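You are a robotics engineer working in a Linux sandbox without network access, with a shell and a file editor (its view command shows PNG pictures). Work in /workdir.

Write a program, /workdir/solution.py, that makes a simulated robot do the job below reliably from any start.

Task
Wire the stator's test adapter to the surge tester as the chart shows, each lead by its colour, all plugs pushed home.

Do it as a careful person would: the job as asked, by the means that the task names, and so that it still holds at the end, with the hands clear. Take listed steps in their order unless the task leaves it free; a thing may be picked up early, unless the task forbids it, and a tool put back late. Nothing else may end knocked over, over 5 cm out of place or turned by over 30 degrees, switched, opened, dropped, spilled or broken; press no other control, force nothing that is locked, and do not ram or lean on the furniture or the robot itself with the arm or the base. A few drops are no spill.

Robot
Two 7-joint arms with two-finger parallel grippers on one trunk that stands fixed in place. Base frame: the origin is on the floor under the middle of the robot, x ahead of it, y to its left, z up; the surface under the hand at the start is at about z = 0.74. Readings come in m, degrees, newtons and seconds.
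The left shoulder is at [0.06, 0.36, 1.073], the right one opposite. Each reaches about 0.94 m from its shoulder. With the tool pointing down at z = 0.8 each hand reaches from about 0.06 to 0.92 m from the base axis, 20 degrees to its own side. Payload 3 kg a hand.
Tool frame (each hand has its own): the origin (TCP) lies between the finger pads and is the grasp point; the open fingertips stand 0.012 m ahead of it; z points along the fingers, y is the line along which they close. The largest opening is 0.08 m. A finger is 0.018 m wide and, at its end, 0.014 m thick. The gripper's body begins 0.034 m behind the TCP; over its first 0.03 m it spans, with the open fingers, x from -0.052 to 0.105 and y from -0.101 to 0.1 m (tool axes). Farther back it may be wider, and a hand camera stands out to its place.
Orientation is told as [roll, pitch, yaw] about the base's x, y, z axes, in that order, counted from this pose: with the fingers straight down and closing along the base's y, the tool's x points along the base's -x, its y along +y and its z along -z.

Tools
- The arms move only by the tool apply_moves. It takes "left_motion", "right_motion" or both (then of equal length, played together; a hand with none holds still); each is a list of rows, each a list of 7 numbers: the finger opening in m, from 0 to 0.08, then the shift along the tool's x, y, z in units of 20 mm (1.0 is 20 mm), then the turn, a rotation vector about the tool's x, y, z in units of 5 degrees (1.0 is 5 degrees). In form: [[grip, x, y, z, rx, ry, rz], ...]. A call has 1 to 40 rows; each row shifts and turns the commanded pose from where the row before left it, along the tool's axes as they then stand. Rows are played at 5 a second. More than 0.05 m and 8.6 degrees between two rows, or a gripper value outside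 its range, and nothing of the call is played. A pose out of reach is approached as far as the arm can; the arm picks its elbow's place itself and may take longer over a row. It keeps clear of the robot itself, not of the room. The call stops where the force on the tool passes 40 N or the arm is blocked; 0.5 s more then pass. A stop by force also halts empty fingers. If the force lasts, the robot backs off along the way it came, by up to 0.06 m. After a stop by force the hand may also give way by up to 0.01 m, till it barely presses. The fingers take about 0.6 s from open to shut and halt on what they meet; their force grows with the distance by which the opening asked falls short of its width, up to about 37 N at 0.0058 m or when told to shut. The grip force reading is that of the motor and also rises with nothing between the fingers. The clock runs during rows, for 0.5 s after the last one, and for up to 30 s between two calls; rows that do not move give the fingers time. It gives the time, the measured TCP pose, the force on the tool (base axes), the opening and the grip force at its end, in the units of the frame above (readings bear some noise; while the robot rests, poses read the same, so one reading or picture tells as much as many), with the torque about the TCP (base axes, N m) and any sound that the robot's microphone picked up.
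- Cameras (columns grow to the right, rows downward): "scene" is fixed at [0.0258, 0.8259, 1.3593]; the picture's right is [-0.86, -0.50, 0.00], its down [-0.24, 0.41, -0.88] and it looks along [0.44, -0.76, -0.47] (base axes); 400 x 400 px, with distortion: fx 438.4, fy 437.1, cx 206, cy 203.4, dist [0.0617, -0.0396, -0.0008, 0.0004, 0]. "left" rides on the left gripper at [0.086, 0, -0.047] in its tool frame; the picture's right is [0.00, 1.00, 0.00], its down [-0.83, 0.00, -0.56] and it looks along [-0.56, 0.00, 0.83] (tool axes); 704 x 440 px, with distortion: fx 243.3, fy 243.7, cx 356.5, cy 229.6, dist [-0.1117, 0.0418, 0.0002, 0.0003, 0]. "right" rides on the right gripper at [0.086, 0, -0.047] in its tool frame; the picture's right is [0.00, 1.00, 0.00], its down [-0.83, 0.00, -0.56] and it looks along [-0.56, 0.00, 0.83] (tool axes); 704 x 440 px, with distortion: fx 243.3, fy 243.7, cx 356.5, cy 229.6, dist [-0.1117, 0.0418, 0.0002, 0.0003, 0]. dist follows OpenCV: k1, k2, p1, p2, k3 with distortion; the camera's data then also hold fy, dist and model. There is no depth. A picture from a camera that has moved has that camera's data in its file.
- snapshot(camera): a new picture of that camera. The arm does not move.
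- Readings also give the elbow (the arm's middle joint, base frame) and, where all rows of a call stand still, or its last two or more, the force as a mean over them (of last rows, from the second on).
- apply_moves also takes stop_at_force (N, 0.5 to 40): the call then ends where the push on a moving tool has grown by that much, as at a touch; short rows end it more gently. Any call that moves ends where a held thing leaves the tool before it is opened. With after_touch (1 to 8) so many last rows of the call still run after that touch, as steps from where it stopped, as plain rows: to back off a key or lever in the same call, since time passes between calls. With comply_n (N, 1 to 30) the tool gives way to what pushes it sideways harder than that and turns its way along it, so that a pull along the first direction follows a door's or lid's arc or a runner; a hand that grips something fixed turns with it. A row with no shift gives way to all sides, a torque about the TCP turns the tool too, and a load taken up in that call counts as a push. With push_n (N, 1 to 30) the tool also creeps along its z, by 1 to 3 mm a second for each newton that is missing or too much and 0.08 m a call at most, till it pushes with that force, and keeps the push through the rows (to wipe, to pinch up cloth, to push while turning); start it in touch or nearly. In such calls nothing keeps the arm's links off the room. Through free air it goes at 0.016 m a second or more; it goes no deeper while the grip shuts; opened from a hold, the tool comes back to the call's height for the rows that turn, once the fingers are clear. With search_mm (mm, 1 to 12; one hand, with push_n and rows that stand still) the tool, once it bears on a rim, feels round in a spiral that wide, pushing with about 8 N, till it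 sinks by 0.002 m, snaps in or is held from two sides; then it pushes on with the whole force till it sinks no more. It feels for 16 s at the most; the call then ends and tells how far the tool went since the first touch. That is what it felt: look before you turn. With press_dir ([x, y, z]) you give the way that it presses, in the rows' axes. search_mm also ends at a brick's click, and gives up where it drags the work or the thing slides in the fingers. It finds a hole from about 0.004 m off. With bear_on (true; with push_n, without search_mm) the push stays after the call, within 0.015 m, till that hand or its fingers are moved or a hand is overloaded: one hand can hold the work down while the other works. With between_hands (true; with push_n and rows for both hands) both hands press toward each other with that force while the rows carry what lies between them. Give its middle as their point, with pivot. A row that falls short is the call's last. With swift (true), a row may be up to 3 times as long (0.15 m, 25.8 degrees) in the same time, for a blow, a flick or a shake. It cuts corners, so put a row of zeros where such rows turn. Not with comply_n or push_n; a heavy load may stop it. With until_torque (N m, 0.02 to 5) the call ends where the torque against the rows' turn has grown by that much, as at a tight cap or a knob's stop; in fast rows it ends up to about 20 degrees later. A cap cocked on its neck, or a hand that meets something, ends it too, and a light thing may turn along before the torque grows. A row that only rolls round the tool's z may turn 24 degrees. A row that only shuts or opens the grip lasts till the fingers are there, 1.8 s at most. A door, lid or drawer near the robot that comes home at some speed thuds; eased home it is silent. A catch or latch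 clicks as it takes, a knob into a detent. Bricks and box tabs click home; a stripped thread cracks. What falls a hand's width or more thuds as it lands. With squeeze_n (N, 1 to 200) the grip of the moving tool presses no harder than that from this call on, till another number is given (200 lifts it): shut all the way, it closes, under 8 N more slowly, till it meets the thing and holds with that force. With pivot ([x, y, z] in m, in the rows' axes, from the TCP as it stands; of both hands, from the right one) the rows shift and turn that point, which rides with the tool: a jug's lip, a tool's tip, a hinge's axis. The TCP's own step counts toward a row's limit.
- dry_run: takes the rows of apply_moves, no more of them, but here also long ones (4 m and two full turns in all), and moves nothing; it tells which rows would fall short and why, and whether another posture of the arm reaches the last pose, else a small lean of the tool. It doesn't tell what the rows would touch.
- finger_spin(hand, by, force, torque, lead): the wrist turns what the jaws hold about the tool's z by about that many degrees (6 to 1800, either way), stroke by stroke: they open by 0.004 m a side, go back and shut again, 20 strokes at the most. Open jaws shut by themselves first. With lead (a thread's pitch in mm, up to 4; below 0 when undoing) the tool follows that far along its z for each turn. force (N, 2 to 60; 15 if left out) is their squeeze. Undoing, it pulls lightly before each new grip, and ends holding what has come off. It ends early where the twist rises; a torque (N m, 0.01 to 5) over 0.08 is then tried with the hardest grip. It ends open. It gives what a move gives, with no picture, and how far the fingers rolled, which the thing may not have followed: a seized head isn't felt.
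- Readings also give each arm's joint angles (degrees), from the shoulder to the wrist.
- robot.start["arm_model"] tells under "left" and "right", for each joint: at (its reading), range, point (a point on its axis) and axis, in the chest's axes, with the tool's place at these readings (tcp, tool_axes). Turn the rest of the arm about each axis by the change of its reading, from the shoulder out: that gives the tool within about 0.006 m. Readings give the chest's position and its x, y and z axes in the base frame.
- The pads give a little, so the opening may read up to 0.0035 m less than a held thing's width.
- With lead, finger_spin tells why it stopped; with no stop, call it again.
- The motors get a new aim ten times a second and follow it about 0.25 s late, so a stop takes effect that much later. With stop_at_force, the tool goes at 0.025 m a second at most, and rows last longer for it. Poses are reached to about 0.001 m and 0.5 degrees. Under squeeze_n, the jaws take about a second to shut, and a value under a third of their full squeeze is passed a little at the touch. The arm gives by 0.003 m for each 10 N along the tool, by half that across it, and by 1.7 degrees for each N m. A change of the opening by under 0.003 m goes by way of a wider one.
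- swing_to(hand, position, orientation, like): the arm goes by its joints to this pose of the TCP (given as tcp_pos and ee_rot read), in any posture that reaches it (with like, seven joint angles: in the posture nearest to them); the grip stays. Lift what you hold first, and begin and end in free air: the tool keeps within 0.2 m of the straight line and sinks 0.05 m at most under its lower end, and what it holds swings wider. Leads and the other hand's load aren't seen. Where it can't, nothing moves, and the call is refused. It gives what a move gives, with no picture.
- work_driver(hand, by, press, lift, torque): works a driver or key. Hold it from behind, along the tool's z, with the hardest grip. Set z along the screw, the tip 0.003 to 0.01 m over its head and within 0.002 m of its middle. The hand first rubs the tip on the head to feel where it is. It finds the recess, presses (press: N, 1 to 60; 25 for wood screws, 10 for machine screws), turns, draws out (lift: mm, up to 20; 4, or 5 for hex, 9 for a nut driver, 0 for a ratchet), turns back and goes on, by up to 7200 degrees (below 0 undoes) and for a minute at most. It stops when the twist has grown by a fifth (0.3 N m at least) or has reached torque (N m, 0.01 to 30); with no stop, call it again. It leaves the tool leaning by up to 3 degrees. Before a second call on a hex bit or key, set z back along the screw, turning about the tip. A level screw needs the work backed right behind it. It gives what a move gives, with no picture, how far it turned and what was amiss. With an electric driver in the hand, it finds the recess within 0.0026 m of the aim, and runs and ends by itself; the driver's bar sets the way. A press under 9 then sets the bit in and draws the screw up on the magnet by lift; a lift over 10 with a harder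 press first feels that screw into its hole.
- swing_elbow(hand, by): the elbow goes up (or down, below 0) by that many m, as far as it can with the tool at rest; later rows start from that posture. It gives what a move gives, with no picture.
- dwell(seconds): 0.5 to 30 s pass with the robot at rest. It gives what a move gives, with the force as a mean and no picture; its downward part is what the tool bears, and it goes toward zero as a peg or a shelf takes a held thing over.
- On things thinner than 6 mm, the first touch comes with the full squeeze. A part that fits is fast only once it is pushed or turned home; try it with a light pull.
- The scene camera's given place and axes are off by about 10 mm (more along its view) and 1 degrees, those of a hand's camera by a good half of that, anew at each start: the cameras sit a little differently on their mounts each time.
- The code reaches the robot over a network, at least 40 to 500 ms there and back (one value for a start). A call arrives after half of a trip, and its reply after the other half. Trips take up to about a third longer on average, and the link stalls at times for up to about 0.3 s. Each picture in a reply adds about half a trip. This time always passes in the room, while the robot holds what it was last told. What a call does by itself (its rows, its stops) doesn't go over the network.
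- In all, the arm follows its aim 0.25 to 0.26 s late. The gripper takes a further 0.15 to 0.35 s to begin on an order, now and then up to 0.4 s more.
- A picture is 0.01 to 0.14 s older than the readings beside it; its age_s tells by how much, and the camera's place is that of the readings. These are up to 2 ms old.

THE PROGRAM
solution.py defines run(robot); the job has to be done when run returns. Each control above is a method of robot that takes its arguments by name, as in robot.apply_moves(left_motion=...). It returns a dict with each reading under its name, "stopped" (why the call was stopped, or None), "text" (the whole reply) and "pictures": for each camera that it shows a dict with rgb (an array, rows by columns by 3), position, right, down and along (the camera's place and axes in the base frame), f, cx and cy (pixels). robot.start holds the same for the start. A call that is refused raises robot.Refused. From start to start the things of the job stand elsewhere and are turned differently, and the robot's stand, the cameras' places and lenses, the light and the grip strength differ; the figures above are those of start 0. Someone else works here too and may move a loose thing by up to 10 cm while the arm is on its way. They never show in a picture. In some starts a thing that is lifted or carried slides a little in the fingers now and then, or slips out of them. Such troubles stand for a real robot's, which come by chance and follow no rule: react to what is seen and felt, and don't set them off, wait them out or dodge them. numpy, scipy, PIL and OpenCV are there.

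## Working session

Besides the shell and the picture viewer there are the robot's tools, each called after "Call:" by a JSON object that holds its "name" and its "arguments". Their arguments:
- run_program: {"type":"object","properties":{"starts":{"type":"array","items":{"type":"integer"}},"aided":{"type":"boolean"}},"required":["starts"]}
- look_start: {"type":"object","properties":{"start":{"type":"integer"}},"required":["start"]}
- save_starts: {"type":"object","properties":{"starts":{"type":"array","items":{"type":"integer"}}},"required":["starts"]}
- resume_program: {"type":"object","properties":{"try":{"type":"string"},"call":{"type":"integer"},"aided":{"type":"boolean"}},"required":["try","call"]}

Start 0 reads:
clock: 0.0
left_tcp_pos: [0.5071, 0.1325, 1.1128]
left_ee_rot: [0.0, 0.0, 0.0]
left_ft_force: [0.0, 0.1, -0.2]
left_wrist_torque: [-0.01, -0.05, 0.02]
left_finger_gap: 0.0799
left_grip_force: 0.1
left_joint angles: [21.5, -9.6, 5.2, 123.2, 0.9, 66.3, 26.2]
left_elbow: [0.0872, 0.3432, 1.3986]
right_tcp_pos: [0.5178, -0.2944, 1.0866]
right_ee_rot: [0.0, 0.0, 0.0]
right_ft_force: [-0.1, -0.5, -0.1]
right_wrist_torque: [0.0, 0.01, -0.04]
right_finger_gap: 0.0802
right_grip_force: 0.0
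right_joint angles: [4.3, -15.3, 3.7, 133.1, 1.1, 62.2, 7.3]
right_elbow: [0.0549, -0.3547, 1.3985]
chest position: [0.0001, 0.0, 1.0729]
chest axes: [[1.0, 0.0, 0.0], [0.0, 1.0, 0.0], [0.0, 0.0, 1.0]]
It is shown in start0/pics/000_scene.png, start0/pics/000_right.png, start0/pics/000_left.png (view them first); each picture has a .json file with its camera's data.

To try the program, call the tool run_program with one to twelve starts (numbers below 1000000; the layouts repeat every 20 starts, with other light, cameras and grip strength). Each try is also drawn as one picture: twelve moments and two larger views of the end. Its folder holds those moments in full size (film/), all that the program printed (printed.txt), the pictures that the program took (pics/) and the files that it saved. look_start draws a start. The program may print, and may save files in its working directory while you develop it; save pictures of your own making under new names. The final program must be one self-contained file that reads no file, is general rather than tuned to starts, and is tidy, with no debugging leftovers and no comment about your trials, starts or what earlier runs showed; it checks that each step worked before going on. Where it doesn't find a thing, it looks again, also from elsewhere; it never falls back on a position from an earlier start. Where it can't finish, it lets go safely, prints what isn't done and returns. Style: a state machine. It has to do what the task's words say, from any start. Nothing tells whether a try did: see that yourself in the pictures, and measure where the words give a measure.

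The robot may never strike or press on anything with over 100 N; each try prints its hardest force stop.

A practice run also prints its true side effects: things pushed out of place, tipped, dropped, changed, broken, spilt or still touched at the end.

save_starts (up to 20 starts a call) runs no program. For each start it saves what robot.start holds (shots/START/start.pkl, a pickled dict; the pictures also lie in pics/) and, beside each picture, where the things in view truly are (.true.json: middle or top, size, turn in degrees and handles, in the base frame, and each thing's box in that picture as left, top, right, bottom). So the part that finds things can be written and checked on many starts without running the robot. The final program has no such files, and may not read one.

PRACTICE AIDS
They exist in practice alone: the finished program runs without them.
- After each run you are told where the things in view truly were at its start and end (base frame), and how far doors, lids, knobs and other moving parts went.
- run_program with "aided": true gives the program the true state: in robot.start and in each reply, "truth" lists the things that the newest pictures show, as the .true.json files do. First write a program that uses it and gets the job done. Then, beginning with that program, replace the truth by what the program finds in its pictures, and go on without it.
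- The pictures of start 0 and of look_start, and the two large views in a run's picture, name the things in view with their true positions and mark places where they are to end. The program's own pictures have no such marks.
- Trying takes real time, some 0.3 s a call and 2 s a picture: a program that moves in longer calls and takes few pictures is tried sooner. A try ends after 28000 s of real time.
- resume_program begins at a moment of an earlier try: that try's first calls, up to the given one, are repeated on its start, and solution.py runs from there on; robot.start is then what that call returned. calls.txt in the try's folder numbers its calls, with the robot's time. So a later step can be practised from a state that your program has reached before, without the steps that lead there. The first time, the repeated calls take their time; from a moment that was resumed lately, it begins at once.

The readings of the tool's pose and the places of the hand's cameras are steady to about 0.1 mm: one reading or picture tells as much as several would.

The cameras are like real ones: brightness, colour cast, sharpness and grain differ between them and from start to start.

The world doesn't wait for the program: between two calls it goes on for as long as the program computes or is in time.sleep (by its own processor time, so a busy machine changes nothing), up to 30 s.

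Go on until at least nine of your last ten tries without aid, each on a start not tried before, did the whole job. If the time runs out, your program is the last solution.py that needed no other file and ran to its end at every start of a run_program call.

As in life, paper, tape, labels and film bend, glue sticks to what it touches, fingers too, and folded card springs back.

```bash
cd /workdir; ls -laR . | head -50; cat start0/pics/*.json; nproc; python3 -c "import cv2, numpy, scipy; print(cv2.__version__, numpy.__version__, scipy.__version__)"
```

```text
.:
total 16
drwxr-xr-x  4 agent agent 4096 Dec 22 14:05 .
drwxr-xr-x 22 root  root  4096 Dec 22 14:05 ..
drwxr-xr-x  2 agent agent 4096 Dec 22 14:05 pics
drwxr-xr-x  3 agent agent 4096 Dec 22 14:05 start0

./pics:
total 8
drwxr-xr-x 2 agent agent 4096 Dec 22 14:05 .
drwxr-xr-x 4 agent agent 4096 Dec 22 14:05 ..

./start0:
total 12
drwxr-xr-x 3 agent agent 4096 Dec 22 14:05 .
drwxr-xr-x 4 agent agent 4096 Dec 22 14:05 ..
drwxr-xr-x 2 agent agent 4096 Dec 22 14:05 pics

./start0/pics:
total 1020
drwxr-xr-x 2 agent agent   4096 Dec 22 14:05 .
drwxr-xr-x 3 agent agent   4096 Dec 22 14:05 ..
-rw-r--r-- 1 agent agent    272 Jan  1  1970 000_left.json
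-rw-r--r-- 1 agent agent 389134 Jan  1  1970 000_left.png
-rw-r--r-- 1 agent agent    276 Jan  1  1970 000_right.json
-rw-r--r-- 1 agent agent 382861 Jan  1  1970 000_right.png
-rw-r--r-- 1 agent agent    277 Jan  1  1970 000_scene.json
-rw-r--r-- 1 agent agent 243105 Jan  1  1970 000_scene.png
{"position": [0.4214, 0.1321, 1.1607], "right": [-0.0, 1.0, -0.0006], "down": [0.8262, 0.0004, 0.5633], "along": [0.5633, -0.0004, -0.8262], "f": 243.3, "cx": 356.5, "cy": 229.6, "fy": 243.7, "dist": [-0.1117, 0.0418, 0.0002, 0.0003, 0], "model": "radial", "age_s": 0.027}{"position": [0.4317, -0.2945, 1.1339], "right": [-0.0004, 1.0, -0.0006], "down": [0.8264, 0.0005, 0.5631], "along": [0.5631, -0.0003, -0.8264], "f": 243.3, "cx": 356.5, "cy": 229.6, "fy": 243.7, "dist": [-0.1117, 0.0418, 0.0002, 0.0003, 0], "model": "radial", "age_s": 0.027}{"position": [0.0258, 0.8259, 1.3593], "right": [-0.8649, -0.502, 0.0], "down": [-0.2354, 0.4055, -0.8833], "along": [0.4434, -0.7639, -0.4689], "f": 438.4, "cx": 206.0, "cy": 203.4, "fy": 437.1, "dist": [0.0617, -0.0396, -0.0008, 0.0004, 0], "model": "radial", "age_s": 0.035}2
4.12.0 2.3.5 1.16.1
```

View /workdir/start0/pics/000_scene.png

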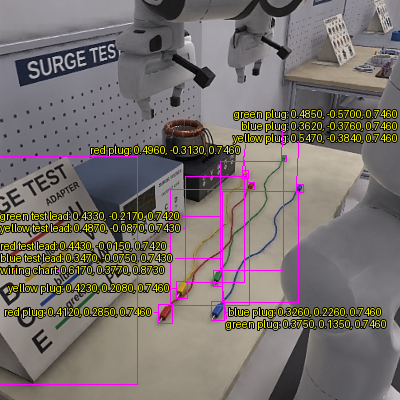

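View /workdir/start0/pics/000_right.png

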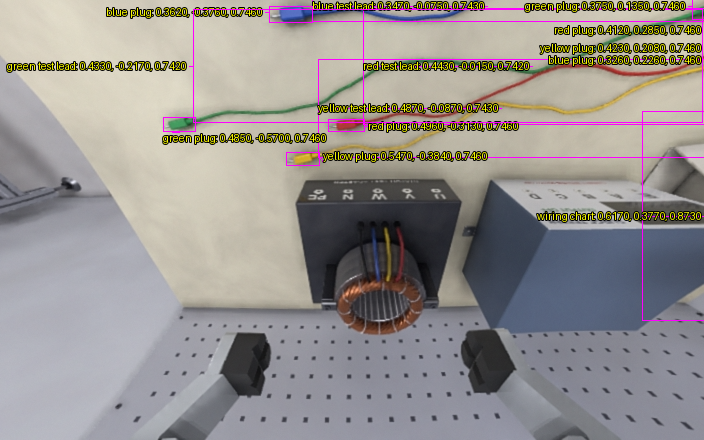

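View /workdir/start0/pics/000_left.png

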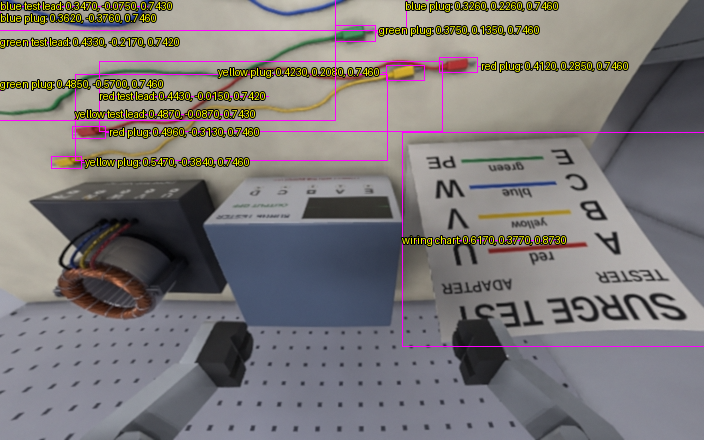

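Call:
{"name": "save_starts", "arguments": {"starts": [0,1,2,3,4,5,6,7,8,9,10,11,12,13,14,15,16,17,18,19]}}

```text
shots/0: start.pkl, pics/000_scene.true.json, pics/000_right.true.json, pics/000_left.true.json
shots/1: start.pkl, pics/000_scene.true.json, pics/000_right.true.json, pics/000_left.true.json
shots/2: start.pkl, pics/000_scene.true.json, pics/000_right.true.json, pics/000_left.true.json
shots/3: start.pkl, pics/000_scene.true.json, pics/000_right.true.json, pics/000_left.true.json
shots/4: start.pkl, pics/000_scene.true.json, pics/000_right.true.json, pics/000_left.true.json
shots/5: start.pkl, pics/000_scene.true.json, pics/000_right.true.json, pics/000_left.true.json
shots/6: start.pkl, pics/000_scene.true.json, pics/000_right.true.json, pics/000_left.true.json
shots/7: start.pkl, pics/000_scene.true.json, pics/000_right.true.json, pics/000_left.true.json
shots/8: start.pkl, pics/000_scene.true.json, pics/000_right.true.json, pics/000_left.true.json
shots/9: start.pkl, pics/000_scene.true.json, pics/000_right.true.json, pics/000_left.true.json
shots/10: start.pkl, pics/000_scene.true.json, pics/000_right.true.json, pics/000_left.true.json
shots/11: start.pkl, pics/000_scene.true.json, pics/000_right.true.json, pics/000_left.true.json
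shots/12: start.pkl, pics/000_scene.true.json, pics/000_right.true.json, pics/000_left.true.json
shots/13: start.pkl, pics/000_scene.true.json, pics/000_right.true.json, pics/000_left.true.json
shots/14: start.pkl, pics/000_scene.true.json, pics/000_right.true.json, pics/000_left.true.json
shots/15: start.pkl, pics/000_scene.true.json, pics/000_right.true.json, pics/000_left.true.json
shots/16: start.pkl, pics/000_scene.true.json, pics/000_right.true.json, pics/000_left.true.json
shots/17: start.pkl, pics/000_scene.true.json, pics/000_right.true.json, pics/000_left.true.json
shots/18: start.pkl, pics/000_scene.true.json, pics/000_right.true.json, pics/000_left.true.json
shots/19: start.pkl, pics/000_scene.true.json, pics/000_right.true.json, pics/000_left.true.json
```

```bash
cd /workdir; ls shots/0/pics; cat shots/0/pics/000_left.true.json; echo; python3 -c "
import pickle
d=pickle.load(open('shots/0/start.pkl','rb'))
for k,v in d.items():
    if k=='pictures':
        for c,p in v.items():
            print(c,{a:(b if a!='rgb' else b.shape) for a,b in p.items()})
    else: print(k,':',v)
"
python3 -c "
import cv2,numpy as np
for cam in ['left','right','scene']:
    ims=[cv2.imread(f'shots/{i}/pics/000_{cam}.png') for i in range(20)]
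    if cam=='scene':
        m=np.vstack([np.hstack(ims[i*5:i*5+5]) for i in range(4)]); cv2.imwrite('m_scene.png',m)
    else:
        ims=[cv2.rotate(i,cv2.ROTATE_180) for i in ims]
        for h in range(2):
            x=ims[h*10:h*10+10]+[0*ims[0]]*2
            m=np.vstack([np.hstack(x[i*3:i*3+3]) for i in range(4)]); cv2.imwrite(f'm_{cam}{h}.png',m)
"
```

```text
000_left.json
000_left.png
000_left.true.json
000_right.json
000_right.png
000_right.true.json
000_scene.json
000_scene.png
000_scene.true.json
{"time_s": 0.0, "things": [{"name": "red test lead", "centre": [0.443, -0.015, 0.742], "corners": [[0.416, 0.26, 0.746], [0.493, -0.288, 0.746], [0.493, -0.288, 0.746], [0.416, 0.26, 0.746]], "top_z": 0.746, "box": [99, 61, 442, 131]}, {"name": "red plug", "centre": [0.412, 0.285, 0.746], "size": [0.013, 0.013, 0.054], "yaw": 58.0, "tilt": 90, "foot_top_z": [0.74, 0.753], "box": [439, 57, 477, 72]}, {"name": "red plug", "centre": [0.496, -0.313, 0.746], "size": [0.013, 0.013, 0.054], "yaw": 99.0, "tilt": 90, "foot_top_z": [0.74, 0.753], "box": [72, 126, 105, 138]}, {"name": "yellow test lead", "centre": [0.487, -0.087, 0.743], "corners": [[0.428, 0.183, 0.746], [0.541, -0.359, 0.746], [0.541, -0.359, 0.746], [0.428, 0.183, 0.746]], "top_z": 0.746, "box": [75, 74, 387, 160]}, {"name": "yellow plug", "centre": [0.423, 0.208, 0.746], "size": [0.013, 0.013, 0.054], "yaw": 157.0, "tilt": 90, "foot_top_z": [0.74, 0.753], "box": [386, 65, 424, 80]}, {"name": "yellow plug", "centre": [0.547, -0.384, 0.746], "size": [0.013, 0.013, 0.054], "yaw": -103.0, "tilt": 90, "foot_top_z": [0.74, 0.753], "box": [51, 156, 81, 168]}, {"name": "blue test lead", "centre": [0.347, -0.075, 0.743], "corners": [[0.328, 0.202, 0.746], [0.361, -0.351, 0.746], [0.361, -0.351, 0.746], [0.328, 0.202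, 0.746]], "top_z": 0.746, "box": [-111, -85, 406, 30]}, {"name": "blue plug", "centre": [0.326, 0.226, 0.746], "size": [0.013, 0.013, 0.054], "yaw": -36.0, "tilt": 90, "foot_top_z": [0.74, 0.753], "box": [405, -26, 449, -8]}, {"name": "blue plug", "centre": [0.362, -0.376, 0.746], "size": [0.013, 0.013, 0.054], "yaw": -139.0, "tilt": 90, "foot_top_z": [0.74, 0.753], "box": [-180, -54, -68, -1]}, {"name": "green test lead", "centre": [0.433, -0.217, 0.742], "corners": [[0.379, 0.111, 0.746], [0.482, -0.545, 0.746], [0.482, -0.545, 0.746], [0.379, 0.111, 0.746]], "top_z": 0.746, "box": [-211, -30, 335, 120]}, {"name": "green plug", "centre": [0.375, 0.135, 0.746], "size": [0.013, 0.013, 0.054], "yaw": -116.0, "tilt": 90, "foot_top_z": [0.74, 0.753], "box": [335, 25, 375, 41]}, {"name": "green plug", "centre": [0.485, -0.57, 0.746], "size": [0.013, 0.013, 0.054], "yaw": -146.0, "tilt": 90, "foot_top_z": [0.74, 0.753], "box": [-228, 85, -144, 112]}, {"name": "wiring chart", "centre": [0.617, 0.377, 0.873], "size": [0.3, 0.193, 0.265], "yaw": -87.0, "tilt": 0, "foot_top_z": [0.74, 1.005], "box": [402, 132, 729, 346]}]}
stopped : None
text : clock: 0.0
left_tcp_pos: [0.5071, 0.1325, 1.1128]
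left_ee_rot: [0.0, 0.0, 0.0]
left_ft_force: [0.0, 0.1, -0.2]
left_wrist_torque: [-0.01, -0.05, 0.02]
left_finger_gap: 0.0799
left_grip_force: 0.1
left_joint angles: [21.5, -9.6, 5.2, 123.2, 0.9, 66.3, 26.2]
left_elbow: [0.0872, 0.3432, 1.3986]
right_tcp_pos: [0.5178, -0.2944, 1.0866]
right_ee_rot: [0.0, 0.0, 0.0]
right_ft_force: [-0.1, -0.5, -0.1]
right_wrist_torque: [0.0, 0.01, -0.04]
right_finger_gap: 0.0802
right_grip_force: 0.0
right_joint angles: [4.3, -15.3, 3.7, 133.1, 1.1, 62.2, 7.3]
right_elbow: [0.0549, -0.3547, 1.3985]
chest position: [0.0001, 0.0, 1.0729]
chest axes: [[1.0, 0.0, 0.0], [0.0, 1.0, 0.0], [0.0, 0.0, 1.0]]
clock : 0.0
left_tcp_pos : [0.5071, 0.1325, 1.1128]
left_ee_rot : [0.0, 0.0, 0.0]
left_ft_force : [0.0, 0.1, -0.2]
left_wrist_torque : [-0.01, -0.05, 0.02]
left_finger_gap : 0.0799
left_grip_force : 0.1
left_joint angles : [21.5, -9.6, 5.2, 123.2, 0.9, 66.3, 26.2]
left_elbow : [0.0872, 0.3432, 1.3986]
right_tcp_pos : [0.5178, -0.2944, 1.0866]
right_ee_rot : [0.0, 0.0, 0.0]
right_ft_force : [-0.1, -0.5, -0.1]
right_wrist_torque : [0.0, 0.01, -0.04]
right_finger_gap : 0.0802
right_grip_force : 0.0
right_joint angles : [4.3, -15.3, 3.7, 133.1, 1.1, 62.2, 7.3]
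right_elbow : [0.0549, -0.3547, 1.3985]
chest position : [0.0001, 0.0, 1.0729]
chest axes : [[1.0, 0.0, 0.0], [0.0, 1.0, 0.0], [0.0, 0.0, 1.0]]
scene {'position': array([0.0258, 0.8259, 1.3593]), 'right': array([-0.8649, -0.502 ,  0.    ]), 'down': array([-0.2354,  0.4055, -0.8833]), 'along': array([ 0.4434, -0.7639, -0.4689]), 'f': 438.4, 'cx': 206.0, 'cy': 203.4, 'fy': 437.1, 'dist': array([ 0.0617, -0.0396, -0.0008,  0.0004,  0.    ]), 'model': 'radial', 'age_s': 0.035, 'rgb': (400, 400, 3)}
right {'position': array([ 0.4317, -0.2945,  1.1339]), 'right': array([-4.e-04,  1.e+00, -6.e-04]), 'down': array([8.264e-01, 5.000e-04, 5.631e-01]), 'along': array([ 5.631e-01, -3.000e-04, -8.264e-01]), 'f': 243.3, 'cx': 356.5, 'cy': 229.6, 'fy': 243.7, 'dist': array([-0.1117,  0.0418,  0.0002,  0.0003,  0.    ]), 'model': 'radial', 'age_s': 0.027, 'rgb': (440, 704, 3)}
left {'position': array([0.4214, 0.1321, 1.1607]), 'right': array([-0.e+00,  1.e+00, -6.e-04]), 'down': array([8.262e-01, 4.000e-04, 5.633e-01]), 'along': array([ 5.633e-01, -4.000e-04, -8.262e-01]), 'f': 243.3, 'cx': 356.5, 'cy': 229.6, 'fy': 243.7, 'dist': array([-0.1117,  0.0418,  0.0002,  0.0003,  0.    ]), 'model': 'radial', 'age_s': 0.027, 'rgb': (440, 704, 3)}
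arm_model : {'left': {'at': [21.46, -9.59, 5.23, 123.21, 0.95, 66.34, 26.23], 'range': [[-164.0, 164.0], [-99.0, 99.0], [-164.0, 164.0], [6.0, 174.0], [-164.0, 164.0], [-33.0, 179.0], [-209.0, 119.0]], 'point': [[0.06, 0.36, 0.0], [0.06, 0.36, 0.0], [0.011, 0.3793, 0.3116], [0.0836, 0.3426, 0.3253], [0.4283, 0.1713, 0.2468], [0.4283, 0.1713, 0.2468], [0.5072, 0.1324, 0.1398]], 'axis': [[0.0, 0.0, -1.0], [0.3658, 0.9307, 0.0], [0.1551, -0.061, -0.986], [0.4479, 0.894, 0.0152], [-0.8217, 0.4048, 0.4011], [0.442, 0.897, 0.0001], [-0.0001, 0.0, 1.0]], 'slides': [False, False, False, False, False, False, False], 'tcp': [0.5072, 0.1324, 0.0398], 'tool_axes': [[-1.0, 0.0001, -0.0001], [0.0001, 1.0, 0.0], [0.0001, 0.0, -1.0]]}, 'right': {'at': [4.27, -15.33, 3.67, 133.06, 1.1, 62.24, 7.31], 'range': [[-164.0, 164.0], [-99.0, 99.0], [-164.0, 164.0], [6.0, 174.0], [-164.0, 164.0], [-33.0, 179.0], [-209.0, 119.0]], 'point': [[0.06, -0.36, 0.0], [0.06, -0.36, 0.0], [-0.0233, -0.3662, 0.3048], [0.0555, -0.355, 0.3265], [0.4304, -0.3054, 0.2207], [0.4304, -0.3054, 0.2207], [0.5177, -0.2942, 0.1137]], 'axis': [[0.0, 0.0, 1.0], [-0.0745, 0.9972, 0.0], [-0.2636, -0.0197, 0.9644], [-0.136, 0.9906, -0.0169], [0.8778, 0.1125, -0.4657], [-0.1272, 0.9919, 0.0], [0.0001, 0.0, -1.0]], 'slides': [False, False, False, False, False, False, False], 'tcp': [0.5177, -0.2942, 0.0137], 'tool_axes': [[-1.0, 0.0, -0.0001], [0.0, 1.0, 0.0], [0.0001, 0.0, -1.0]]}}
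```

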